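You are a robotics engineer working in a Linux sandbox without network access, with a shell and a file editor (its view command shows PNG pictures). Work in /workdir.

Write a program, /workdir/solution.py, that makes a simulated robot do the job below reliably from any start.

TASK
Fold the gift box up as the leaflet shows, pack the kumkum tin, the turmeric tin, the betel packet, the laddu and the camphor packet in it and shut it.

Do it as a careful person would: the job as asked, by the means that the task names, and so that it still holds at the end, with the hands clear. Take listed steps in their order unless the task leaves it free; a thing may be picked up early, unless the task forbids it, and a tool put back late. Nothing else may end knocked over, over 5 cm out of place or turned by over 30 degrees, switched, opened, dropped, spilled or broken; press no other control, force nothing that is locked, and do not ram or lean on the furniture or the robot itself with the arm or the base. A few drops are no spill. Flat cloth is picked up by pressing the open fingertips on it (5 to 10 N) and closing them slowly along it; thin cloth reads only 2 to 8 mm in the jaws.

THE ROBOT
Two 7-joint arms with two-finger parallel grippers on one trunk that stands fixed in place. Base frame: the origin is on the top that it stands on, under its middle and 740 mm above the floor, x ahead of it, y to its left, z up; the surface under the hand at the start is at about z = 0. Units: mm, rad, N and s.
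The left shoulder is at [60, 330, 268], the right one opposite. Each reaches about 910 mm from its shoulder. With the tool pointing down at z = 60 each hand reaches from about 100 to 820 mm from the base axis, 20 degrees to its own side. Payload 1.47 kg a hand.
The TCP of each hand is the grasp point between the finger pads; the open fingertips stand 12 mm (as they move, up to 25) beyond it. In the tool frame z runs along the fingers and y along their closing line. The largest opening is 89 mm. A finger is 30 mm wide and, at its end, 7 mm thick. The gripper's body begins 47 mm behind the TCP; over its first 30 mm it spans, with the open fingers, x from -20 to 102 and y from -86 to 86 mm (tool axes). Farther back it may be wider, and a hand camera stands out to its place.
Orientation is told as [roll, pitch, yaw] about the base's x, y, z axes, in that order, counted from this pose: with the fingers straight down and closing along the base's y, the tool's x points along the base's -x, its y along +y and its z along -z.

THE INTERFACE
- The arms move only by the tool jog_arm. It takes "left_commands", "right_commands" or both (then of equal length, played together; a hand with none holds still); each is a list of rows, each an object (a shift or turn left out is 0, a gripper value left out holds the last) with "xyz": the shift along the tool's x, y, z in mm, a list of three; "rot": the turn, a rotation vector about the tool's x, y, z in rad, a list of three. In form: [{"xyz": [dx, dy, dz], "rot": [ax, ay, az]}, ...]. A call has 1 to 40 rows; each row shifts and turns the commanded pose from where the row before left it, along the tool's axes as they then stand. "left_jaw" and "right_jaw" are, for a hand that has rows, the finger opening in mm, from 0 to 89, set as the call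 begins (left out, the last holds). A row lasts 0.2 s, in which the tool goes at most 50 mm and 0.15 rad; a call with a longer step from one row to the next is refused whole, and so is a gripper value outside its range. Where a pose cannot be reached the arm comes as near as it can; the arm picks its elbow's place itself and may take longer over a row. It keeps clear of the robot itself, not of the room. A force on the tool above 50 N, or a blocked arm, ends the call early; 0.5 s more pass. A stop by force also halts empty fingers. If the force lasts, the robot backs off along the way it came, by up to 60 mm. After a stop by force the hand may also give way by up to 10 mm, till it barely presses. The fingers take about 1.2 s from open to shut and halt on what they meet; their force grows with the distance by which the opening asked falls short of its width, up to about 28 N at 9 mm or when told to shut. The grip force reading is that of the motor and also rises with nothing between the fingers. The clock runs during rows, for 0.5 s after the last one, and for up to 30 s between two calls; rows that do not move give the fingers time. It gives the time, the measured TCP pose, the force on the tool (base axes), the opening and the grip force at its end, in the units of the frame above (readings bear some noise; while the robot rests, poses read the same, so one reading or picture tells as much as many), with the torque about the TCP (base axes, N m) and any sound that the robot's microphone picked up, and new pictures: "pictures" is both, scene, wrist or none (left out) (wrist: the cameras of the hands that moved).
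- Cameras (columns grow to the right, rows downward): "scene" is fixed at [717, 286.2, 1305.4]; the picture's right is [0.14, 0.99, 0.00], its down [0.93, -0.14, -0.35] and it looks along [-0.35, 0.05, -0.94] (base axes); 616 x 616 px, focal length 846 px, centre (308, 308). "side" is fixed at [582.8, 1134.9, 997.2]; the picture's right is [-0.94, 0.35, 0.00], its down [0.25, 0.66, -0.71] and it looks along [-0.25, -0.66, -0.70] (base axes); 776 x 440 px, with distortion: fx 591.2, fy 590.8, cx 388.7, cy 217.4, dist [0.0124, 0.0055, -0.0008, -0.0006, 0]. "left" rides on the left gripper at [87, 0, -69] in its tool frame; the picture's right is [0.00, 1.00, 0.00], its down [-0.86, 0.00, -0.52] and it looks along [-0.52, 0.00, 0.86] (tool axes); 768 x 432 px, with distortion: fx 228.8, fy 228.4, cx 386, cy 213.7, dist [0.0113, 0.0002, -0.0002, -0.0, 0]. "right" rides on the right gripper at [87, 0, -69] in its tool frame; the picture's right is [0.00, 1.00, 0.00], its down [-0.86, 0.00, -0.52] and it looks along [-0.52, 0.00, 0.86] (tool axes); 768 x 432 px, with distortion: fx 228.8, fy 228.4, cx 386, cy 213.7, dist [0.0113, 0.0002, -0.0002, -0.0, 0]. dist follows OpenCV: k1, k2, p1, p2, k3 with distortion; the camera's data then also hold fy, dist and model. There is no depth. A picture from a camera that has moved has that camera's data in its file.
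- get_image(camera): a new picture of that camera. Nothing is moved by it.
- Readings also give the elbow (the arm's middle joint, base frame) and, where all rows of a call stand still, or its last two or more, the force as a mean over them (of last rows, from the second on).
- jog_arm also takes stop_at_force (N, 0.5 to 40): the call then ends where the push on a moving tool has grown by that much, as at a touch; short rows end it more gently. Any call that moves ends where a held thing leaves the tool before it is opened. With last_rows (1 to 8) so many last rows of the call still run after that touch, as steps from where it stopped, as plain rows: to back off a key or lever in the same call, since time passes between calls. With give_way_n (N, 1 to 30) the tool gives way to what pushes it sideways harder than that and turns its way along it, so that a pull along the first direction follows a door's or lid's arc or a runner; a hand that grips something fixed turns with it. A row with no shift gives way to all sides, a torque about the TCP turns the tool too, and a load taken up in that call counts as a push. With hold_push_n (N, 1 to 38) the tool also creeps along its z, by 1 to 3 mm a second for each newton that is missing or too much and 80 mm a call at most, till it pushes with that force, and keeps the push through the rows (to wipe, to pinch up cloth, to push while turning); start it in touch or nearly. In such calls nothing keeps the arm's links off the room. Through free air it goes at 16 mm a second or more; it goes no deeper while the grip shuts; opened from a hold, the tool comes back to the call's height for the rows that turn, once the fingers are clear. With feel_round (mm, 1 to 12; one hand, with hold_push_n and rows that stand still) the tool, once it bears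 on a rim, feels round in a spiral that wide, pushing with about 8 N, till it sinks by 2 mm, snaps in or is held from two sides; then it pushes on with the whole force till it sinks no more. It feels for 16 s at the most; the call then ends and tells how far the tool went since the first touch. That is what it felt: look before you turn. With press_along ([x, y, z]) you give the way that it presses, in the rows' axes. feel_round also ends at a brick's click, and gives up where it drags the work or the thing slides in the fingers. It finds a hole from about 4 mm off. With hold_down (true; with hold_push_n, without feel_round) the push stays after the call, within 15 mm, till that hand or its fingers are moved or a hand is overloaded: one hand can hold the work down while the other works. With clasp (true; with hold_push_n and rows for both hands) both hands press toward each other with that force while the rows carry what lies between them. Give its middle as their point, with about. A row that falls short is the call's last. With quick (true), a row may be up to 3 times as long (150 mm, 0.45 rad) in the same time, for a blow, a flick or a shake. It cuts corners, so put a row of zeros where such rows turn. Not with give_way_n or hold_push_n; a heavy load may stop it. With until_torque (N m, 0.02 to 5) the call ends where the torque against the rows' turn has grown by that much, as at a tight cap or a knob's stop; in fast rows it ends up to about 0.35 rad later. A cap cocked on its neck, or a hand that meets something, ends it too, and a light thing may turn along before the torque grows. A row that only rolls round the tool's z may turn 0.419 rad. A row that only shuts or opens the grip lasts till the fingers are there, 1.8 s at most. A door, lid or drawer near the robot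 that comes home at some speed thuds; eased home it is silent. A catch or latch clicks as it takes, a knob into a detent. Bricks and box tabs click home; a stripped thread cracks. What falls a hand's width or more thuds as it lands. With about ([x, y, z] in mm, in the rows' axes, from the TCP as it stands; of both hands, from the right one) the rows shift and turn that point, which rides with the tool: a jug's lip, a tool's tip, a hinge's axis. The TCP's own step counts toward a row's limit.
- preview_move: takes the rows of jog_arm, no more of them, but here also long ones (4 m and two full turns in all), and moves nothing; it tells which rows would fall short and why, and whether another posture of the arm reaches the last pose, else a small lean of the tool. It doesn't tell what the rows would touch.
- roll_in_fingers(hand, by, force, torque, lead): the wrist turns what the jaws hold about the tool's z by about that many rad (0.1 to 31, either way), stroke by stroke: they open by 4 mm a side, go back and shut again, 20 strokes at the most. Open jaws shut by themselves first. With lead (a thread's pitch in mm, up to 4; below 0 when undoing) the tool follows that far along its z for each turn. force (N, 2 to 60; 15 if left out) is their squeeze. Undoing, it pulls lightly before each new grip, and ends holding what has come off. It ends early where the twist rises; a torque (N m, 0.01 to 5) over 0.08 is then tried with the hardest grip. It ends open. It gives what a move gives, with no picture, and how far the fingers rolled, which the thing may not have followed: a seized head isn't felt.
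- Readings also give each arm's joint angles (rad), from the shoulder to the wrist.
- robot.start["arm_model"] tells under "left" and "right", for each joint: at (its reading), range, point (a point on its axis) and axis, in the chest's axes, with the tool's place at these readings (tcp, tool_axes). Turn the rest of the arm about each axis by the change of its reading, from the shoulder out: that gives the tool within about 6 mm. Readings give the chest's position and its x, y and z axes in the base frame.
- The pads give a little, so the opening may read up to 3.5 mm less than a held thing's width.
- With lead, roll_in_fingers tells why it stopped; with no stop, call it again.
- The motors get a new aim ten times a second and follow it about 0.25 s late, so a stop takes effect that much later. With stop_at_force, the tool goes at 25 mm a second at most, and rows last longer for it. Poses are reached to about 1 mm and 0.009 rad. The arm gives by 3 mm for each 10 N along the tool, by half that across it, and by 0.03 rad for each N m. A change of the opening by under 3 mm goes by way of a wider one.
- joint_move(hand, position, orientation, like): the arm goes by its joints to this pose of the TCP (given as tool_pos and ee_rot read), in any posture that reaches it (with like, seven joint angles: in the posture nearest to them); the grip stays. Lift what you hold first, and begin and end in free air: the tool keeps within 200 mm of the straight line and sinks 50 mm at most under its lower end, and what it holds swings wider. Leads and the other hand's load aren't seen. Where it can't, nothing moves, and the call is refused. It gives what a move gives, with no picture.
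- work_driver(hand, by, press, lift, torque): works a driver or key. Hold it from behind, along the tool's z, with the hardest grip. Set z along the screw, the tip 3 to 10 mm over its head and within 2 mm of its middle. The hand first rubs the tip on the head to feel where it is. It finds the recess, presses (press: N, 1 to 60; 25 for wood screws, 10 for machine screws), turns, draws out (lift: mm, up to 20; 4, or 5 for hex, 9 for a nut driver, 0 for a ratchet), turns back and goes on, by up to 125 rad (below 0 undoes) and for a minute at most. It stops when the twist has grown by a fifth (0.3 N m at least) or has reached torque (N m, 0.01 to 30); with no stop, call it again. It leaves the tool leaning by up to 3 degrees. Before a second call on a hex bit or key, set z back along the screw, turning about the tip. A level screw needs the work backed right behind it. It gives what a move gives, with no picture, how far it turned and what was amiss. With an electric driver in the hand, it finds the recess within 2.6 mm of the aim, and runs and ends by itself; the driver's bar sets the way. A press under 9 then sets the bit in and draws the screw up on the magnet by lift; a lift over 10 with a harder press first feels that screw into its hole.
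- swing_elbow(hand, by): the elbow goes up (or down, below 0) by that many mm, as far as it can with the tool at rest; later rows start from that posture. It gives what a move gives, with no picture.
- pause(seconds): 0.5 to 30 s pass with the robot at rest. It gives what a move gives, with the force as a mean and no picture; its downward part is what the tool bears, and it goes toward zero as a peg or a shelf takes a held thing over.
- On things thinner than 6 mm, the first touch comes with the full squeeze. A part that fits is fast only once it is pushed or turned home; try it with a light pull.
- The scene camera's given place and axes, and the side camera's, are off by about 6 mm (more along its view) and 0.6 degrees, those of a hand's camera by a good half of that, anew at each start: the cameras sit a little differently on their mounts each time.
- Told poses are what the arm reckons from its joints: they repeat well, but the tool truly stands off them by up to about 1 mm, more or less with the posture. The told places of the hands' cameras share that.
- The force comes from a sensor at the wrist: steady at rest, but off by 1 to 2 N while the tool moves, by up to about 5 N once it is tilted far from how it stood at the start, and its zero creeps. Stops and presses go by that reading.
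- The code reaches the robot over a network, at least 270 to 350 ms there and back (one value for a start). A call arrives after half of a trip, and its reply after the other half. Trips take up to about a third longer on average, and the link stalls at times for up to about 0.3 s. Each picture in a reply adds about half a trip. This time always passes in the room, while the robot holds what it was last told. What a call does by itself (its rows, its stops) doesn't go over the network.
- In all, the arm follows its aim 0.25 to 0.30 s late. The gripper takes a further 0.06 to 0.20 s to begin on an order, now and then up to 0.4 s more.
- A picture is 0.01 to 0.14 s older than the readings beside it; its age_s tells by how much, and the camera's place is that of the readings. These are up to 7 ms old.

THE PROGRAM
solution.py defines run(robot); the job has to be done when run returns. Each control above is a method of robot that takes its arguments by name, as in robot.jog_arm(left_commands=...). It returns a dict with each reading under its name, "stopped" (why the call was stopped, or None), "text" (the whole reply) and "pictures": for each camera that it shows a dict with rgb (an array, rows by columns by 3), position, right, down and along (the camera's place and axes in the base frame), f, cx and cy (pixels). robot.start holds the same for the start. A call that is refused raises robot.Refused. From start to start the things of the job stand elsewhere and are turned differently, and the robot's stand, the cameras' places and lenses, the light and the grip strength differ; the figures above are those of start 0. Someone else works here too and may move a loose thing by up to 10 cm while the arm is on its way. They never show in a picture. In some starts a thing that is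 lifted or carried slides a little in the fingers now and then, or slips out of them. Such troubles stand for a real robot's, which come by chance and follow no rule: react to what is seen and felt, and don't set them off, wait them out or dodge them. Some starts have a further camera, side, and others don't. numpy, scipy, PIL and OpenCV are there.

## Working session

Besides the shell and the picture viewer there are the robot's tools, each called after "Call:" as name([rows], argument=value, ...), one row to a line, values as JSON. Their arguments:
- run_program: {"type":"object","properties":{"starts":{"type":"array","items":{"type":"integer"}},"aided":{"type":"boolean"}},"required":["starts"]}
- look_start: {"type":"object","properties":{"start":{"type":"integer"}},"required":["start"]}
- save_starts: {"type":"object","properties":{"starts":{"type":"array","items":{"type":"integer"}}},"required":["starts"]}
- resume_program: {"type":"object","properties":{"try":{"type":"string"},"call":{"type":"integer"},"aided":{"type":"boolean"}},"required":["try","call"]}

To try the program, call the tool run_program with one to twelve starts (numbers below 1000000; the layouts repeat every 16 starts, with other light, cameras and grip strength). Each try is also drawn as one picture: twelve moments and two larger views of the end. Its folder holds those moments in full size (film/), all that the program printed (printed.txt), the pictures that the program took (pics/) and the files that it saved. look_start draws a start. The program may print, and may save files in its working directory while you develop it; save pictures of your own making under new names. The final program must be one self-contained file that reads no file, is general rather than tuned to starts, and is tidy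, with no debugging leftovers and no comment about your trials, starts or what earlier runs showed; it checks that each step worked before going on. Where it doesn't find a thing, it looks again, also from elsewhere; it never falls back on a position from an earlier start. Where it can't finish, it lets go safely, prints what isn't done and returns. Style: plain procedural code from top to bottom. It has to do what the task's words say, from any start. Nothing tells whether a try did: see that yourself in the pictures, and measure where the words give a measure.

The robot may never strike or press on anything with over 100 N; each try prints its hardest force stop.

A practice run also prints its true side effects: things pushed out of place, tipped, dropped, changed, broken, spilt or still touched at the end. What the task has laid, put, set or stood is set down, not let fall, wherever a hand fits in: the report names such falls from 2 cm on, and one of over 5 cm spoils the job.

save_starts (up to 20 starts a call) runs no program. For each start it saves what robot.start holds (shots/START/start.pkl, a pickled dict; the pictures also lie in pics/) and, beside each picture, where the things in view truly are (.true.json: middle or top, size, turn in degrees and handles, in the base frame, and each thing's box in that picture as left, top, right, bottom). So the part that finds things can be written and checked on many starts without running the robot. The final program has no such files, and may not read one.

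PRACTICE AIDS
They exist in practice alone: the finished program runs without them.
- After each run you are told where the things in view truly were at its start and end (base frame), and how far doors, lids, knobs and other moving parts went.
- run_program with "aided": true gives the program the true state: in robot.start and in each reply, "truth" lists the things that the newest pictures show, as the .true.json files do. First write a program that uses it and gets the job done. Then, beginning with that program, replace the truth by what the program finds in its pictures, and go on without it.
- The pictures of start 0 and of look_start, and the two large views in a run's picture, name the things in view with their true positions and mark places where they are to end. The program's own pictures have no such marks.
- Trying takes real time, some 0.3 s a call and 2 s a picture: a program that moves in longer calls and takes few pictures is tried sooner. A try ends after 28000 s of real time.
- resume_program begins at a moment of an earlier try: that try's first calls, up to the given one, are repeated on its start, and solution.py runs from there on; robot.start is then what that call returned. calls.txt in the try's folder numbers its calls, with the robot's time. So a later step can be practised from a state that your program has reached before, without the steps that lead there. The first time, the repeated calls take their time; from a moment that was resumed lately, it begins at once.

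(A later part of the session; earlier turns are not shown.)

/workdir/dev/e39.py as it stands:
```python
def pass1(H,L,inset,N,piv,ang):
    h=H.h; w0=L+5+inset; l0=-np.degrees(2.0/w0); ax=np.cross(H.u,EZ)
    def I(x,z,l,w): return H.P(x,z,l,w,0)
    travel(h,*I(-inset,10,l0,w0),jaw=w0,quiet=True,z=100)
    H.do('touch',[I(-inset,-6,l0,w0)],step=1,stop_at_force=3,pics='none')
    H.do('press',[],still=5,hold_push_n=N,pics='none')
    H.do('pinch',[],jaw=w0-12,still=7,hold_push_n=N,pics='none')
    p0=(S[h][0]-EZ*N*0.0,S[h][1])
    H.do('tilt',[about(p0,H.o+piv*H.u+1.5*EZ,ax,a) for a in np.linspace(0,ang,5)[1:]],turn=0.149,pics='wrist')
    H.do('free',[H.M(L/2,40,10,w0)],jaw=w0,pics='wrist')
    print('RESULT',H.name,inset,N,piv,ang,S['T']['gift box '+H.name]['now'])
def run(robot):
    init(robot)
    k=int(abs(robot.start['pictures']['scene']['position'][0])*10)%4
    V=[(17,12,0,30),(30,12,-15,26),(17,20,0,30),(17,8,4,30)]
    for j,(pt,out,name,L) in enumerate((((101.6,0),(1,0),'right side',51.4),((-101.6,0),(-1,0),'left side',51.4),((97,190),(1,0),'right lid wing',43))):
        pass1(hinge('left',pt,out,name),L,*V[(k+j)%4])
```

```bash
cd /workdir; ls; ls dev; wc -l dev/lib0.py dev/lib1.py dev/e39.py; cat dev/lib0.py
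```

```text
dev
pics
runs
shots
solution.py
start0
common.py
e1.py
e10.py
e11.py
e12.py
e13.py
e14.py
e15.py
e16.py
e17.py
e18.py
e19.py
e2.py
e20.py
e21.py
e22.py
e23.py
e24.py
e25.py
e26.py
e27.py
e28.py
e29.py
e3.py
e30.py
e31.py
e32.py
e33.py
e34.py
e35.py
e36.py
e37.py
e38.py
e39.py
e4.py
e5.py
e6.py
e7.py
e8.py
e9.py
lib0.py
lib1.py
mont.py
  110 dev/lib0.py
  283 dev/lib1.py
   17 dev/e39.py
  410 total
import numpy as np, cv2, json, time
from scipy.spatial.transform import Rotation as Rot
np.set_printoptions(precision=1,suppress=True,linewidth=200)
DOWN=np.diag([-1.,1,-1])
S={}
def A(*v): return np.array(v,float)
def unit(v): v=np.asarray(v,float); return v/np.linalg.norm(v)
def rv(v): return Rot.from_rotvec(v).as_matrix()
def rz(a): return rv([0,0,a])
def ori(e): return Rot.from_euler('xyz',e).as_matrix()@DOWN
def eul(R): return Rot.from_matrix(R@DOWN).as_euler('xyz')
def frame(z,x):
    z=unit(z); x=np.asarray(x,float); x=unit(x-z*(x@z)); return np.stack([x,np.cross(z,x),z],1)
def meas(h): r=S['r']; return A(*r[h+'_tool_pos']),ori(r[h+'_ee_rot'])
def init(robot):
    S['robot']=robot; S['r']=robot.start; S['T']={}; S['n']=0
    for h in('left','right'): S[h]=meas(h)
    note(robot.start)
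def note(r):
    S['r']=r
    t=r.get('truth')
    if t:
        if isinstance(t,dict): t=t['things']
        S['seen']=[x['name'] for x in t]
        for x in t: S['T'][x['name']]=x
    return r
def boxpose():
    g=S['T']['gift box']; return A(g['centre'][0],g['centre'][1],0),rz(np.radians(g['yaw']))
def angles():
    g=S['T']['gift box']
    return f"box {g['centre']} yaw {g['yaw']} tilt {g['tilt']} | "+' '.join(f"{''.join(w[0] for w in n.split()[2:])}={S['T'][n]['now']:.0f}" for n in sorted(S['seen']) if 'now' in S['T'][n])
def rows_to(h,poses,step=45,turn=0.14):
    p,R=S[h]; rows=[]
    for q,Q in poses:
        w=Rot.from_matrix(R.T@Q).as_rotvec()
        n=max(1,int(np.ceil(max(np.linalg.norm(q-p)/step,np.linalg.norm(w)/turn)-1e-6)))
        d=(q-p)/n
        for k in range(n):
            rows.append({'xyz':(R.T@d).tolist(),'rot':(w/n).tolist()}); R=R@rv(w/n)
        p=q; R=Q
    return rows,(p,R)
def go(h,poses,jaw=None,step=45,turn=0.14,pics='none',still=0,quiet=False,**kw):
    rows,end=rows_to(h,poses,step,turn)
    rows+= [{'xyz':[0,0,0]}]*still
    while rows:
        part,rows=rows[:40],rows[40:]
        a={h+'_commands':part,**kw}
        if jaw is not None: a[h+'_jaw']=jaw
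        if not rows and pics!='none': a['pictures']=pics
        r=note(S['robot'].jog_arm(**a)); S['n']+=1
        if r['stopped']: break
    S[h]=meas(h) if (r['stopped'] or 'hold_push_n' in kw) else end
    if not r['stopped'] and np.linalg.norm(meas(h)[0]-S[h][0])>5+0.8*np.linalg.norm(r[h+'_contact_force']):
        print('SHORT',meas(h)[0]-S[h][0],[l for l in r['text'].split('\n') if not l.startswith(('left_','right_','chest','time'))],r[h+'_joint angles']); raise SystemExit
    if not quiet:
        m,M=meas(h)
        print(S['n'],h,'t',r['time_s'],'err',m-end[0],'rerr %.3f'%np.linalg.norm(Rot.from_matrix(M.T@end[1]).as_rotvec()),'pos',m,'F',r[h+'_contact_force'],'w',r[h+'_grip_width'],'stop',(r['stopped'] or '')[:50],[l for l in r['text'].split('\n') if 'sound' in l or 'heard' in l])
    return r
def jm(h,p,R,like=None):
    a=dict(hand=h,position=list(map(float,p)),orientation=eul(R).tolist())
    if like is not None: a['like']=like
    r=note(S['robot'].joint_move(**a)); S[h]=(np.array(p,float),R); S['n']+=1
    print(S['n'],'jm',h,r['time_s'],meas(h)[0]-p,r[h+'_joint angles'],r['stopped'])
    return r
def snap(*cams):
    seen=[]
    for c in cams:
        r=note(S['robot'].get_image(camera=c)); S['n']+=1; seen+=S.get('seen',[])
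    S['seen']=list(set(seen))
    if S['T']: print(S['n'],'  ',angles())
    return r
def tip(w): return 12.1+np.sqrt(55**2-(w/2-8.9)**2)-41.9
EZ=A(0,0,1)
BASE={'left':A(60,330,0),'right':A(60,-330,0)}
def wrap(a): return (a+np.pi)%(2*np.pi)-np.pi
def lean(u,v,l): return frame(np.sin(l)*u-np.cos(l)*EZ,v)
def split(h,p,R):
    z=R[:,2]; ax=np.cross(-EZ,z); t=ax/(np.linalg.norm(ax)+1e-12)*np.arccos(np.clip(-z[2],-1,1))
    x=rv(-t)@R[:,0]; d=p-247*z-BASE[h]
    return t,wrap(np.arctan2(x[1],x[0])-np.arctan2(d[1],d[0]))
def join(h,p,t,psi):
    z=rv(t)@-EZ; d=p-247*z-BASE[h]; a=psi+np.arctan2(d[1],d[0])
    return rv(t)@frame(-EZ,A(np.cos(a),np.sin(a),0))
def sweep(h,a,b):
    t0,s0=split(h,*a); t1,s1=split(h,*b)
    n=int(np.ceil(max(np.linalg.norm(b[0]-a[0])/45,(abs(s1-s0)+np.linalg.norm(t1-t0))/0.11,1)))
    out=[]
    for k in np.arange(1,n+1)/n:
        p=a[0]+k*(b[0]-a[0]); out.append((p,join(h,p,t0+k*(t1-t0),s0+k*(s1-s0))))
    return out
def travel(h,p,R,z=150,**kw):
    p0,R0=S[h]; a=(A(p0[0],p0[1],max(p0[2],z)),R0); b=(A(p[0],p[1],max(p[2],z)),R)
    return go(h,[a]+sweep(h,a,b)+[(p,R)],step=49,turn=0.148,**kw)
class Hinge:
    def __init__(s,h,o,u,v,name): s.h,s.o,s.u,s.v,s.name=h,o,u,v,name
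    def M(s,x,z,l,w):
        R=lean(s.u,s.v,np.radians(l)); return s.o+s.u*x+EZ*z-tip(w)*R[:,2],R
    def P(s,x,z,l,w,k=7):
        p,R=s.M(x,z,l,w); l=np.radians(l)
        return p+(w/2+k)*(np.cos(l)*s.u+np.sin(l)*EZ),R
    def rep(s,t):
        h,u,o=s.h,s.u,s.o
        r=S['r']; m,M=meas(h); w=r[h+'_grip_width']; n=M[:,1]*np.sign(M[:,1]@u)
        k=m+tip(w)*M[:,2]-o; F=A(*r[h+'_contact_force']); g=S['T'].get('gift box',{})
        print(S['n'],t,'tipmid %.1f %.1f'%(k@u,k[2]),'lean %.1f'%np.degrees(np.arcsin(n[2])),'w',w,'gf',r[h+'_gripper_force'],'F %.1f %.1f'%(F@u,F[2]),'M %.2f'%(A(*r[h+'_moment'])@np.cross(u,EZ)),(r['stopped'] or '')[14:60],g.get('centre'),g.get('tilt'),[S['T'].get('gift box '+q,{}).get('now') for q in s.name.split(',')],[l for l in r['text'].split('\n') if 'sound' in l or 'heard' in l])
    def do(s,t,poses,**kw):
        kw.setdefault('pics','wrist'); r=go(s.h,poses,quiet=True,**kw); s.rep(t); return r
    def w(s): return S['r'][s.h+'_grip_width']
def about(pose,o,axis,a):
    Q=rv(axis*np.radians(a)); return o+Q@(pose[0]-o),Q@pose[1]
```

```bash
cd /workdir; cat dev/lib1.py; cat dev/e39.py
```

```text
PARK={'left':(A(330,480,300),rz(2.6)@DOWN),'right':(A(250,-600,300),rz(1.5)@DOWN)}
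def psi_ok(h,pose): return abs(split(h,*pose)[1])
def hinge(h,pt,out,name):
    c,B=boxpose(); u=B@A(*out,0); o=c+B@A(*pt,0); v=np.cross(EZ,u)
    if v@(o-BASE[h])<0: v=-v
    return Hinge(h,o,u,v,name)
def raise_panel(H,L,top=40,hold=20,pics='none'):
    h=H.h; ax=np.cross(H.u,EZ); x0=L+5-96
    travel(h,*H.P(x0,14,0.3,89),jaw=89,quiet=True,z=120)
    H.do('press',[H.P(x0,-5,0.3,89)],still=1,step=10,pics=pics)
    H.do('pinch',[H.P(x0,-5,0.3,84)],jaw=73,still=2,pics=pics)
    H.do('tilt',[H.P(x0+1,-6,8,80),H.P(x0+2,-6,16,78)],turn=0.08,still=4,pics='wrist')
    H.do('free',[H.P(x0+2,8,12,89)],jaw=89,still=0,pics=pics)
    H.o=H.o-3*H.u
    w=L+10
    H.do('open',[H.M(L/2,18,3,w)],jaw=w,still=1,pics='wrist')
    H.do('press',[H.M(L/2,-5,0,w)],still=0,step=12,pics=pics)
    H.do('pinch',[H.M(L/2,-3,0,52)],jaw=0,still=2,pics=pics)
    H.do('lift',[H.M(L/2,L*0.3,0,12)],step=5,pics='wrist')
    m,M=meas(h); k=m+tip(H.w())*M[:,2]-H.o
    th=0.3
    for _ in range(20): th=np.arcsin(np.clip((k[2]+H.w()*np.tan(th)-3)/L,0,0.8))
    H.o=H.o+H.u*(k@H.u+H.w()/2-L*np.cos(th)); print('theta',np.degrees(th),H.o)
    p0=S[h]
    H.do('lean',[about(p0,H.o+1.5*EZ,ax,l) for l in range(8,41,8)],turn=0.145,still=3,pics='wrist')
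    H.do('open',[],jaw=70,still=2,pics=pics)
    H.do('free',[H.M(L*0.4,50,10,70),H.M(L*0.4,30,0,70),H.M(L*0.4,6,0,70)],pics='wrist')
    H.do('close',[H.M(L*0.4,10,0,70)],jaw=0,still=1,pics=pics)
    H.do('up',[H.M(L*0.3,18,0,3)],step=4,pics='wrist')
    m,M=meas(h); H.o=H.o+H.u*((m-H.o)@H.u); p0=H.M(0,17,0,3)
    H.do('over',[about(p0,H.o+1.5*EZ,ax,l) for l in np.linspace(0,top,6)],turn=0.145,still=hold,pics='wrist')
    H.do('back',[about(p0,H.o+1.5*EZ,ax,l) for l in np.linspace(top,0,6)],turn=0.145,pics=pics)
    H.do('open',[],jaw=40,still=1,pics=pics)
    H.do('up',[H.M(0,110,0,3)],pics='wrist')
def ear(h,sx,sy,top=155,pitch=2.0):
    c,B=boxpose(); name=('right' if sx>0 else 'left')+(' back' if sy>0 else ' front')+' ear'
    u=B@A(sx,0,0); e=B@A(0,sy,0); o=c+B@A(sx*101.6,sy*61,0); sg=sx*sy
    best=None
    for v in (e,-e):
        H=Hinge(h,o,u,v,name+','+name.split()[0]+' side')
        p,R=H.M(0,27,0,3); p0=(p+e*36,R)
        a=split(h,*p0)[1]; worst=max(abs(a),abs(a+sg*np.radians(top)))
        if best is None or worst<best[0]: best=(worst,H,p0)
    _,H,p0=best
    travel(h,p0[0]+u*5+EZ*50,p0[1],jaw=40,quiet=True,z=120)
    H.do('down',[(p0[0]+u*5,p0[1])],pics='none')
    H.do('pinch',[p0],jaw=0,still=2,pics='none')
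    path=[]
    for a in np.linspace(0,top,20):
        q=about(p0,o,EZ*sg,a)
        path.append(about(q,o,np.cross(e,EZ),pitch))
    H.do('roll',path,turn=0.148,still=15)
    H.do('back',[about(p0,o,EZ*sg,a) for a in np.linspace(top,90,9)],turn=0.148,pics='none')
    H.do('open',[],jaw=30,still=1,pics='none')
    H.do('up',[(S[h][0]+EZ*90,S[h][1])])
def shift(h,sx,c2,yaw2):
    c,B=boxpose(); B2=rz(np.radians(yaw2)); best=None
    for sv in (1,-1):
        H=Hinge(h,c+B@A(sx*101.6,0,0),B@A(sx,0,0),B@A(0,sv,0),'left side'); G=Hinge(h,c2+B2@A(sx*101.6,0,0),B2@A(sx,0,0),B2@A(0,sv,0),'left side')
        a=split(h,*H.M(0,20,0,3))[1]; b=split(h,*G.M(0,20,0,3))[1]
        worst=max(abs(a),abs(b))+10*(abs(a-b)>np.pi)
        if best is None or worst<best[0]: best=(worst,H,G)
    _,H,G=best
    travel(h,*H.M(5,20,0,3),jaw=44,quiet=True,z=120)
    H.do('pinch',[H.M(0,19,0,3)],jaw=0,still=2,pics='none')
    H.do('move',[H.M(0,24,0,3)]+sweep(h,H.M(0,24,0,3),G.M(0,24,0,3))+[G.M(0,19,0,3)],step=25,turn=0.1,pics='none')
    G.do('open',[],jaw=40,still=1,pics='none')
    G.do('up',[G.M(0,110,0,3)])
def hold(h,pt,cam,N=20):
    c,B=boxpose(); R=frame(-EZ,B@A(*cam,0)); p=c+B@A(*pt,3+24.5)
    travel(h,p+EZ*6,R,jaw=0,quiet=True,z=140)
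    go(h,[(p-EZ*8,R)],step=1,stop_at_force=3)
    go(h,[],still=12,hold_push_n=N,hold_down=True)
def front1(h,xw=57,L=109):
    c,B=boxpose(); H=Hinge(h,c+B@A(xw,-64,0),B@A(0,-1,0),B@A(np.sign(xw),0,0),'front wall,wall top,inner wall')
    w=40
    def Ap(x,z,l=0,w=w):
        p,R=H.M(x,z,l,w); l=np.radians(l); return p-w/2*(np.cos(l)*H.u+np.sin(l)*EZ),R
    travel(h,*Ap(L+6,8,-4.5),jaw=w,quiet=True,z=140)
    H.do('touch',[Ap(L+6,-6,-4.5)],step=1,stop_at_force=3,pics='none')
    m,M=meas(h); z0=(m-Ap(L+6,0,-4.5)[0])[2]; print('z0',z0)
    H.do('in',[Ap(L+6,z0+0.5,-4.5),Ap(L-4,z0+0.5,-4.5)],step=5,still=1)
    def Q(d):
        t=np.radians(d); pre=4*np.clip((70-d)/20,0,1)
        return Ap(L*np.cos(t)-pre+1.5*np.sin(t),z0+0.5+L*np.sin(t)-np.clip(d-45,0,45)/45*22,-4.5*max(0,1-d/20))
    for a,b in ((0,10),(10,25),(25,45),(45,70),(70,90)):
        H.do('th%d'%b,[Q(d) for d in np.arange(a+5,b+1,5)])
    def T(d,r=33):
        t=np.radians(d); return Ap(-3.5+r*np.cos(t)+3*np.sin(t),52.5+r*np.sin(t)-3*np.cos(t))
    for a,b in ((90,120),(120,150),(150,180)):
        H.do('top%d'%b,[T(d) for d in np.arange(a+10,b+1,10)])
    return H
def pitch(h,sx,sy,ang=45,yp=38):
    c,B=boxpose(); e=B@A(0,sy,0)
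    H=Hinge(h,c+B@A(sx*101.6,sy*yp,0),B@A(sx,0,0),-e,'front wall,back wall,left side,right side')
    print('psi',split(h,*H.M(0,20,0,3)))
    travel(h,*H.M(5,16,0,3),jaw=44,quiet=True,z=120)
    H.do('pinch',[H.M(0,14,0,3)],jaw=0,still=2,pics='none')
    p0=S[h]; o=c+e*64-EZ*0; ax=np.cross(EZ,e)
    for a in (10,20,30,40,ang):
        H.do('p%d'%a,[about(p0,o,ax,a)],turn=0.1,still=10*(a==ang))
    H.do('back',[about(p0,o,ax,a) for a in np.linspace(ang,0,7)],turn=0.148)
    H.do('open',[],jaw=40,still=1,pics='none')
    H.do('up',[H.M(0,110,0,3)])
def overbend(h,pt,out,name,top=57,zt=18):
    H=hinge(h,pt,out,name); ax=np.cross(H.u,EZ)
    travel(h,*H.M(5,zt+1,0,3),jaw=44,quiet=True,z=120)
    p0=H.M(0,zt,0,3)
    H.do('pinch',[p0],jaw=0,still=2,pics='none')
    H.do('over',[about(p0,H.o+1.5*EZ,ax,l) for l in np.linspace(0,top,8)],turn=0.145,still=20,pics='both')
    H.do('back',[about(p0,H.o+1.5*EZ,ax,l) for l in np.linspace(top,0,8)],turn=0.145,pics='none')
    H.do('open',[],jaw=40,still=1,pics='none')
    H.do('up',[H.M(0,110,0,3)])
def front2(h,xw=57,L=109,th0=24):
    c,B=boxpose(); H=Hinge(h,c+B@A(xw,-64,0),B@A(0,-1,0),B@A(np.sign(xw),0,0),'front wall,wall top,inner wall,left front ear,right front ear,left side,right side')
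    def K(x,z): return H.M(x+7,z,0,0)
    travel(h,*K(L+8,22),jaw=0,quiet=True,z=140)
    def Q(d):
        t=np.radians(d); return K(L*np.cos(t)+1.5*np.sin(t),1.5+L*np.sin(t)-24)
    H.do('at',[Q(th0)],step=2,stop_at_force=2)
    for a,b in ((25,90),):
        H.do('th%d'%b,[Q(d) for d in np.arange(a+5,b+1,5)])
    def T(d,r=32):
        t=np.radians(d); return K(-3.5*(d-90)/90+r*np.cos(t)+1.5*np.sin(t),52.5+3.5*np.sin(t)+r*np.sin(t)-1.5*np.cos(t))
    for a,b in ((90,120),(120,150),(150,180)):
        H.do('top%d'%b,[T(d) for d in np.arange(a+10,b+1,10)])
    return H
def hold2(h,pt,cam,N=24,w=89,ln=0):
    c,B=boxpose(); d=B@A(*cam,0); l=np.radians(ln); R=frame(-EZ*np.cos(l)-d*np.sin(l),d); p=c+B@A(*pt,3)-tip(w)*R[:,2]+EZ*15*np.sin(l)
    travel(h,p+EZ*6,R,jaw=w,quiet=True,z=140)
    go(h,[(p-EZ*8,R)],step=1,stop_at_force=3)
    for _ in range(4):
        f=S['r'][h+'_contact_force'][2]
        if f>N-3: return
        r=go(h,[(S[h][0]-EZ*min(6,(N-f)/2.5),R)],step=2,still=1)
        if r['stopped']: break
    raise SystemExit
def front3(h,xw=57,L=109,th0=24):
    c,B=boxpose(); u=B@A(0,-1,0); H=Hinge(h,c+B@A(xw,-64,0),u,B@A(np.sign(xw),0,0),'front wall,wall top,inner wall,left front ear,right front ear,left side,right side')
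    R=frame(-EZ,u)
    def K(x,z): return H.o+u*x+EZ*(z+24.4),R
    def do(t,poses,**kw):
        kw.setdefault('pics','wrist'); r=go(h,poses,quiet=True,**kw); m,M=meas(h); k=m+24.4*M[:,2]-H.o; F=A(*r[h+'_contact_force']); g=S['T']['gift box']
        print(S['n'],t,'tip %.1f %.1f'%(k@u,k[2]),'err',m-S[h][0],'F %.1f %.1f'%(F@u,F[2]),(r['stopped'] or '')[14:60],g['centre'],g['yaw'],[S['T'].get('gift box '+q,{}).get('now') for q in H.name.split(',')],[l for l in r['text'].split('\n') if 'sound' in l or 'heard' in l or 'click' in l])
    travel(h,*K(L+15+8,22),jaw=0,quiet=True,z=140)
    def Q(d):
        t=np.radians(d); return K(15+L*np.cos(t)+1.5*np.sin(t),1.5+L*np.sin(t)-24+8*(d-24)/66)
    do('at',[Q(th0)],step=2,stop_at_force=2)
    do('th90',[Q(d) for d in np.arange(30,91,5)])
    def T(d,r=39):
        t=np.radians(d); return K(15-7*(d-90)/90+r*np.cos(t)+1.5*np.sin(t),52.5+3.5*np.sin(t)+r*np.sin(t)-1.5*np.cos(t))
    for a,b in ((90,140),(140,180)):
        do('top%d'%b,[T(d) for d in np.arange(a+10,b+1,10)])
    def U(d,r=30):
        t=np.radians(d); return K(-15-7-r*np.cos(t)-1.5*np.sin(t),52.5-r*np.sin(t)+1.5*np.cos(t))
    do('slide',[U(0)],step=6)
    for a,b in ((0,30),(30,60),(60,80),(80,90),(90,100)):
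        do('in%d'%b,[U(d) for d in np.arange(a+10,b+1,10)],still=2*(b>80))
    do('off',[K(-40,25),K(-40,110)],step=20)
def front4(h,xw=60,L=109,th0=24):
    c,B=boxpose(); u=B@A(0,-1,0); H=Hinge(h,c+B@A(xw,-64,0),u,B@A(np.sign(xw),0,0),'front wall,wall top,inner wall,left front ear,right front ear,left side,right side')
    def K(x,z,l=0,side=1):
        p,R=H.M(x,z,l,0); l=np.radians(l); return p+side*7*(np.cos(l)*u+np.sin(l)*EZ),R
    def do(t,poses,**kw):
        kw.setdefault('pics','wrist'); r=go(h,poses,quiet=True,**kw); m,M=meas(h); k=m+24.4*M[:,2]-H.o; F=A(*r[h+'_contact_force']); g=S['T']['gift box']
        print(S['n'],t,'tip %.1f %.1f'%(k@u,k[2]),'err',m-S[h][0],'F %.1f %.1f'%(F@u,F[2]),(r['stopped'] or '')[14:60],g['centre'],g['yaw'],[S['T'].get('gift box '+q,{}).get('now') for q in H.name.split(',')],[l for l in r['text'].split('\n') if 'sound' in l or 'heard' in l or 'click' in l])
    travel(h,*K(L+12,22),jaw=0,quiet=True,z=140)
    def Q(d):
        t=np.radians(d); return K(L*np.cos(t)+1.5*np.sin(t),1.5+L*np.sin(t)-24+12*(d-24)/66)
    do('at',[Q(th0)],step=2,stop_at_force=2)
    do('th90',[Q(d) for d in np.arange(30,91,5)])
    def T(d,r=39):
        t=np.radians(d); return K(-7*(d-90)/90+r*np.cos(t)+1.5*np.sin(t),52.5+3.5*np.sin(t)+r*np.sin(t)-1.5*np.cos(t))
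    do('top170',[T(d) for d in np.arange(100,171,10)])
    return do,K
def flatten(h,pt,out,name,L=51.4,top=158,e=12,ln=44,g=11):
    H=hinge(h,pt,out,name); ax=np.cross(H.u,EZ); r=L-e
    travel(h,*H.M(3,r+1.5,0,3),jaw=36,quiet=True,z=120)
    p0=H.M(0,r+1.5,0,3)
    H.do('pinch',[p0],jaw=0,still=2,pics='none')
    H.do('over',[about(p0,H.o+1.5*EZ,ax,l) for l in np.linspace(0,ln,7)],turn=0.145)
    def U(d):
        t=np.radians(d); l=np.radians(ln); x=r*np.cos(t)+1.5*np.sin(t); z=1.5+r*np.sin(t)-1.5*np.cos(t)
        return H.M(x-g/2*np.cos(l),z-g/2*np.sin(l),ln,g)
    H.do('loose',[U(90+ln)],jaw=g,still=2)
    H.do('push',[U(d) for d in np.linspace(90+ln,top,5)],still=15)
    H.do('back',[U(d) for d in np.linspace(top,90+ln,3)]+[about(H.M(0,r+1.5,0,g),H.o+1.5*EZ,ax,l) for l in np.linspace(ln,0,7)],turn=0.145,pics='none')
    H.do('open',[],jaw=30,still=1,pics='none')
    H.do('up',[H.M(0,110,0,3)])
def front5(h,xw=0,L=106.5,th0=24):
    c,B=boxpose(); u=B@A(0,-1,0); o=c+B@A(xw,-64,0); names='front wall,wall top,inner wall,left front ear,right front ear,left side,right side'
    def K(x,z,side=1,l=0):
        l=np.radians(l); R=frame(-EZ*np.cos(l)-u*np.sin(l),u); return o+u*x+EZ*z+side*15*R[:,0]-24.4*R[:,2],R
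    def do(t,poses,**kw):
        kw.setdefault('pics','wrist'); r=go(h,poses,quiet=True,**kw); m,M=meas(h); k=m+24.4*M[:,2]-o; F=A(*r[h+'_contact_force']); g=S['T']['gift box']; a=[S['T'].get('gift box '+q,{}).get('now') if 'gift box '+q in S['seen'] else None for q in names.split(',')]
        print(S['n'],t,'tip %.1f %.1f'%(k@u,k[2]),'err',m-S[h][0],'F %.1f %.1f'%(F@u,F[2]),(r['stopped'] or '')[14:60],g['centre'],g['yaw'],a,[l for l in r['text'].split('\n') if 'sound' in l or 'heard' in l or 'click' in l])
    travel(h,*K(L+12,22),jaw=0,quiet=True,z=140)
    def Q(d):
        t=np.radians(d); return K(L*np.cos(t)+1.5*np.sin(t),1.5+L*np.sin(t)-24+14*(d-24)/66)
    do('at',[Q(th0)],step=2,stop_at_force=2,pics='none')
    do('th90',[Q(d) for d in np.arange(30,91,5)])
    def T(d):
        t=np.radians(d); r=np.interp(d,[90,130,145],[39,45,49]); over=np.interp(d,[145,170],[0,10])
        return K(-7*(d-90)/90+r*np.cos(t)+1.5*np.sin(t)-over,52.5+4.5*np.sin(t)+r*np.sin(t)-1.5*np.cos(t),1,np.interp(d,[120,170],[0,5]))
    do('top140',[T(d) for d in np.arange(100,141,10)])
    do('top170',[T(d) for d in np.arange(150,171,10)])
    return do,K
def squeeze(h,xw=60):
    c,B=boxpose(); u=B@A(0,-1,0); H=Hinge(h,c+B@A(xw,-64,0),u,B@A(np.sign(xw),0,0),'front wall,wall top,inner wall,left front ear,right front ear,left side,right side')
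    def O(x,z,w): return H.M(x-w/2,z,0,w)
    w=80
    travel(h,*O(44,20,w),jaw=w,quiet=True,z=125); H.rep('at')
    H.do('raise',[O(51*np.cos(t)+1.5,20+51*(np.sin(t)-np.sin(0.89)),w) for t in np.linspace(0.89,np.pi/2,7)],step=8)
    H.do('w64',[O(1.5,31,64)],jaw=64,still=1,step=5)
    H.do('w52',[O(1.5,31,57)],jaw=52,still=2,step=5)
    H.do('down',[O(1.5,21,55)],jaw=49,still=1,step=4)
    H.do('down',[O(1.5,12,50)],jaw=44,still=1,step=4)
    H.do('down',[O(1.5,7,40)],jaw=34,still=1,step=4)
    H.do('down',[O(1.5,7,28)],jaw=22,still=1,step=4)
    H.do('shut',[O(1.5,7,12)],jaw=0,still=6,step=4)
    print(S['r']['text'])
    return H,O
def squeeze(h,xw=60):
    c,B=boxpose(); u=B@A(0,-1,0); H=Hinge(h,c+B@A(xw,-64,0),u,B@A(np.sign(xw),0,0),'front wall,wall top,inner wall,left front ear,right front ear,left side,right side')
    def O(x,z,w,l=0): a=np.radians(l); return H.M(x-w/2*np.cos(a),z-w/2*np.sin(a),l,w)
    w=80
    travel(h,*O(44,29,w),jaw=w,quiet=True,z=125)
    H.do('raise',[O(51*np.cos(t)+1.5,29+51*(np.sin(t)-np.sin(0.89)),w) for t in np.linspace(0.89,np.pi/2,7)],step=8)
    H.do('lean',[O(1.5,40,w,l) for l in (-8,-16,-24,-32,-35)])
    H.do('w44',[O(1.5,40,60,-35),O(1.5,41,44,-35)],jaw=44,still=2,step=8)
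    H.do('a0',[O(1.5,42,44,-27),O(1.5,42,44,-20)])
    H.do('a20',[O(3,38,44,-17),O(4,34,44,-14)])
    H.do('a40',[O(7,31,44,-9),O(11,29,44,-4)])
    H.do('a55',[O(17,25,44,0)],step=4)
    H.do('w26',[O(5,22,26,0)],jaw=26,step=3,still=1)
    H.do('low',[O(3,9,26,0)],step=4,still=1)
    H.do('shut',[O(1.5,8,12)],jaw=0,still=6,step=4)
    return H,O
def move(h,c2,yaw2):
    c,B=boxpose(); B2=rz(np.radians(yaw2)); best=None
    for sv in (1,-1):
        H=Hinge(h,c+B@A(0,-60.5,0),B@A(0,-1,0),B@A(sv,0,0),'front wall'); G=Hinge(h,c2+B2@A(0,-60.5,0),B2@A(0,-1,0),B2@A(sv,0,0),'front wall')
        a=split(h,*H.M(0,20,0,3))[1]; b=split(h,*G.M(0,20,0,3))[1]
        worst=max(abs(a),abs(b))+10*(abs(a-b)>np.pi)
        if best is None or worst<best[0]: best=(worst,H,G)
    _,H,G=best
    travel(h,*H.M(0,20,0,10),jaw=40,quiet=True,z=120)
    H.do('pinch',[],jaw=0,still=2,pics='none')
    H.do('move',[H.M(0,23,0,10)]+sweep(h,H.M(0,23,0,10),G.M(0,23,0,10))+[G.M(0,20,0,10)],step=25,turn=0.1,pics='none')
    G.do('open',[],jaw=40,still=1,pics='none')
    G.do('up',[G.M(0,110,0,3)])
def stage1(H,L,jaw,zs,ls):
    h=H.h; x0=L+5-89
    def I(x,z,l,w): return H.P(x,z,l,w,0)
    travel(h,*I(x0,11,0,89),jaw=89,quiet=True,z=120)
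    H.do('touch',[I(x0,-6,0,89)],step=1,stop_at_force=3,pics='none')
    z0=(meas(h)[0]-I(x0,0,0,89)[0])[2]; print('z0',z0)
    H.do('press',[I(x0,z0-3,0,89)],still=1,pics='none')
    H.do('pinch',[I(x0+3,z0-6,0,80)],jaw=jaw,still=4,pics='wrist')
    for z,l in zip(zs,ls):
        H.do('tilt',[I(x0+6,z0+z,l,74)],turn=0.08,still=1,pics='wrist')
    H.do('free',[I(x0+2,12,12,89)],jaw=89,still=0,pics='wrist')
def stage23(H,L,top,hold=5,pics='none'):
    h=H.h; ax=np.cross(H.u,EZ); w=L+10
    H.do('open',[H.M(L/2,18,3,w)],jaw=w,still=1,pics='wrist')
    H.do('press',[H.M(L/2,-3,0,w)],still=0,step=12,pics=pics)
    H.do('pinch',[H.M(L/2,-3,0,52)],jaw=0,still=2,pics=pics)
    H.do('lift',[H.M(L/2,L*0.3,0,12)],step=5,pics='wrist')
    m,M=meas(h); k=m+tip(H.w())*M[:,2]-H.o
    th=0.3
    for _ in range(20): th=np.arcsin(np.clip((k[2]+H.w()*np.tan(th)-3)/L,0,0.8))
    H.o=H.o+H.u*(k@H.u+H.w()/2-L*np.cos(th)); print('theta',np.degrees(th),H.o)
    p0=S[h]
    H.do('lean',[about(p0,H.o+1.5*EZ,ax,l) for l in range(8,41,8)],turn=0.145,still=3,pics='wrist')
    H.do('open',[],jaw=70,still=2,pics=pics)
    H.do('free',[H.M(L*0.4,50,10,70),H.M(L*0.4,30,0,70),H.M(L*0.4,6,0,70)],pics='wrist')
    H.do('close',[H.M(L*0.4,10,0,70)],jaw=0,still=1,pics=pics)
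    H.do('up',[H.M(L*0.3,18,0,3)],step=4,pics='wrist')
    m,M=meas(h); H.o=H.o+H.u*((m-H.o)@H.u); p0=H.M(0,17,0,3)
    H.do('over',[about(p0,H.o+1.5*EZ,ax,l) for l in np.linspace(0,top,6)],turn=0.145,still=hold,pics='wrist')
    H.do('back',[about(p0,H.o+1.5*EZ,ax,l) for l in np.linspace(top,0,6)],turn=0.145,pics=pics)
    H.do('open',[],jaw=40,still=1,pics=pics)
    H.do('up',[H.M(0,110,0,3)],pics='wrist')
def pass1(H,L,inset,N,piv,ang):
    h=H.h; w0=L+5+inset; l0=-np.degrees(2.0/w0); ax=np.cross(H.u,EZ)
    def I(x,z,l,w): return H.P(x,z,l,w,0)
    travel(h,*I(-inset,10,l0,w0),jaw=w0,quiet=True,z=100)
    H.do('touch',[I(-inset,-6,l0,w0)],step=1,stop_at_force=3,pics='none')
    H.do('press',[],still=5,hold_push_n=N,pics='none')
    H.do('pinch',[],jaw=w0-12,still=7,hold_push_n=N,pics='none')
    p0=(S[h][0]-EZ*N*0.0,S[h][1])
    H.do('tilt',[about(p0,H.o+piv*H.u+1.5*EZ,ax,a) for a in np.linspace(0,ang,5)[1:]],turn=0.149,pics='wrist')
    H.do('free',[H.M(L/2,40,10,w0)],jaw=w0,pics='wrist')
    print('RESULT',H.name,inset,N,piv,ang,S['T']['gift box '+H.name]['now'])
def run(robot):
    init(robot)
    k=int(abs(robot.start['pictures']['scene']['position'][0])*10)%4
    V=[(17,12,0,30),(30,12,-15,26),(17,20,0,30),(17,8,4,30)]
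    for j,(pt,out,name,L) in enumerate((((101.6,0),(1,0),'right side',51.4),((-101.6,0),(-1,0),'left side',51.4),((97,190),(1,0),'right lid wing',43))):
        pass1(hinge('left',pt,out,name),L,*V[(k+j)%4])
```

View /workdir/start0/pics/000_scene.png

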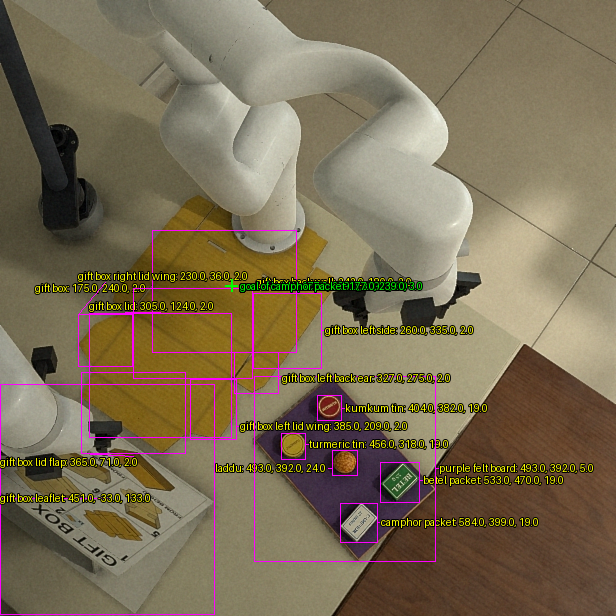

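```bash
cd /workdir; ls runs | tail -12; ls runs/055_start6 runs/055_start6/pics; cat runs/055_start6/printed.txt | cut -c1-220; cat dev/common.py; cat dev/mont.py
```

```text
047_start6
048_start6
049_start6
050_start6
051_start6
052_start6
053_start6
054_start6
055_start22
055_start38
055_start54
055_start6
runs/055_start6:
calls.txt
film
film.png
pics
printed.txt
solution.py

runs/055_start6/pics:
000_left.json
000_left.png
000_right.json
000_right.png
000_scene.json
000_scene.png
000_side.json
000_side.png
007_left.json
007_left.png
008_left.json
008_left.png
015_left.json
015_left.png
017_left.json
017_left.png
023_left.json
023_left.png
025_left.json
025_left.png
2 touch tipmid 19.3 2.3 lean -1.6 w 72.9 gf 0.5 F 0.9 1.1 M -0.07  11 (left hand): the force on the tool changed [587.0, 462.0, 2.0] 0 [0.0] []
3 press tipmid 17.4 1.2 lean -1.1 w 76.8 gf 8.7 F 2.0 18.8 M 0.46  [587.0, 462.0, 2.0] 0 [0.0] []
4 pinch tipmid 18.2 1.8 lean -2.1 w 65.5 gf 14.2 F 4.8 18.9 M -0.12  [587.0, 461.0, 2.0] 0 [0.1] []
5 tilt tipmid 11.9 5.8 lean 24.8 w 62.8 gf 0.1 F 1.0 2.9 M -0.04  4 (left hand): the held thing left the tool;  [584.0, 460.0, 2.0] 0 [3.2] []
6 free tipmid 26.8 39.0 lean 10.1 w 73.7 gf 0.1 F 0.0 0.4 M 0.01  [583.0, 460.0, 2.0] 0 [3.2] []
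RESULT right side 17 20 0 30 3.2
8 touch tipmid 19.1 2.4 lean -1.7 w 74.1 gf 0.0 F -0.4 0.9 M -0.04  9 (left hand): the force on the tool changed  [583.0, 460.0, 2.0] 0 [0.1] []
9 press tipmid 19.9 1.9 lean -1.8 w 74.9 gf 3.0 F -0.9 7.3 M -0.29  [584.0, 461.0, 2.0] 0 [0.1] []
10 pinch tipmid 20.9 2.2 lean -1.4 w 64.0 gf 6.8 F 0.4 8.0 M -0.31  [585.0, 461.0, 2.0] 0 [0.9] []
11 tilt tipmid 19.9 7.4 lean 9.2 w 62.0 gf 0.8 F 0.2 -0.9 M -0.05  3 (left hand): the held thing left the tool;  [590.0, 464.0, 2.0] 0 [0.6] []
12 free tipmid 26.3 40.5 lean 10.0 w 73.7 gf 0.1 F 0.2 -0.3 M -0.02  [590.0, 464.0, 2.0] 0 [0.6] []
RESULT left side 17 8 4 30 0.6
14 touch tipmid 13.8 2.4 lean -1.8 w 64.4 gf 0.2 F 0.1 0.4 M -0.03  10 (left hand): the force on the tool changed [590.0, 464.0, 2.0] 0 [0.1] []
15 press tipmid 11.9 1.6 lean -1.7 w 65.9 gf 4.3 F 1.8 12.4 M 0.16  [590.0, 464.0, 2.0] 0 [0.1] []
16 pinch tipmid 13.6 2.0 lean -2.4 w 56.2 gf 7.9 F 2.7 10.6 M -0.09  [590.0, 464.0, 2.0] 0 [0.2] []
17 tilt tipmid 5.7 7.9 lean 25.6 w 53.8 gf 0.1 F 0.7 2.3 M 0.02  4 (left hand): the held thing left the tool;  [586.0, 461.0, 2.0] 0 [6.0] []
18 free tipmid 21.3 39.0 lean 10.3 w 64.7 gf 0.1 F 0.0 -0.1 M 0.00  [586.0, 462.0, 2.0] 0 [6.0] []
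RESULT right lid wing 17 12 0 30 6.0
import json,pickle,glob
import numpy as np, cv2
def load(i):
    s=pickle.load(open(f'/workdir/shots/{i}/start.pkl','rb'))
    T={}
    for f in glob.glob(f'/workdir/shots/{i}/pics/*.true.json'):
        for t in json.load(open(f))['things']: T[t['name']]=t
    return s,T
def proj(p,P):
    P=np.asarray(P,float)-np.array(p['position'])
    z=P@np.array(p['along']); x=P@np.array(p['right'])/z; y=P@np.array(p['down'])/z
    d=p.get('dist')
    if d is not None:
        r2=x*x+y*y; k=1+d[0]*r2+d[1]*r2**2+d[4]*r2**3
        x,y=x*k+2*d[2]*x*y+d[3]*(r2+2*x*x), y*k+d[2]*(r2+2*y*y)+2*d[3]*x*y
    return np.stack([p['cx']+p['f']*x,p['cy']+p.get('fy',p['f'])*y],-1)
def rect(p,o,u,v,ur,vr,res):
    U,V=np.meshgrid(np.arange(ur[0],ur[1],res),np.arange(vr[0],vr[1],res if vr[1]>vr[0] else -res))
    P=np.array(o)+U[...,None]*np.array(u)+V[...,None]*np.array(v)
    q=proj(p,P).astype(np.float32)
    return cv2.remap(p['rgb'],q[...,0],q[...,1],cv2.INTER_CUBIC)
def save(n,im): cv2.imwrite(n,im[...,::-1])
def loadpic(f):
    p=json.load(open(f[:-4]+'.json')); p['rgb']=cv2.imread(f)[...,::-1].copy(); return p
import sys,cv2,numpy as np
# usage: mont.py out cols height files...
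out,cols,H=sys.argv[1],int(sys.argv[2]),int(sys.argv[3])
ims=[]
for f in sys.argv[4:]:
    im=cv2.imread(f); im=cv2.resize(im,(int(im.shape[1]*H/im.shape[0]),H),interpolation=cv2.INTER_CUBIC if H>im.shape[0] else cv2.INTER_AREA)
    cv2.putText(im,f.split('/')[-1][:-4],(4,18),0,0.6,(0,0,255),2); ims.append(im)
rows=[np.hstack(ims[i:i+cols]) for i in range(0,len(ims),cols)]
W=max(r.shape[1] for r in rows)
cv2.imwrite(out,np.vstack([np.pad(r,((0,0),(0,W-r.shape[1]),(0,0))) for r in rows]))
```

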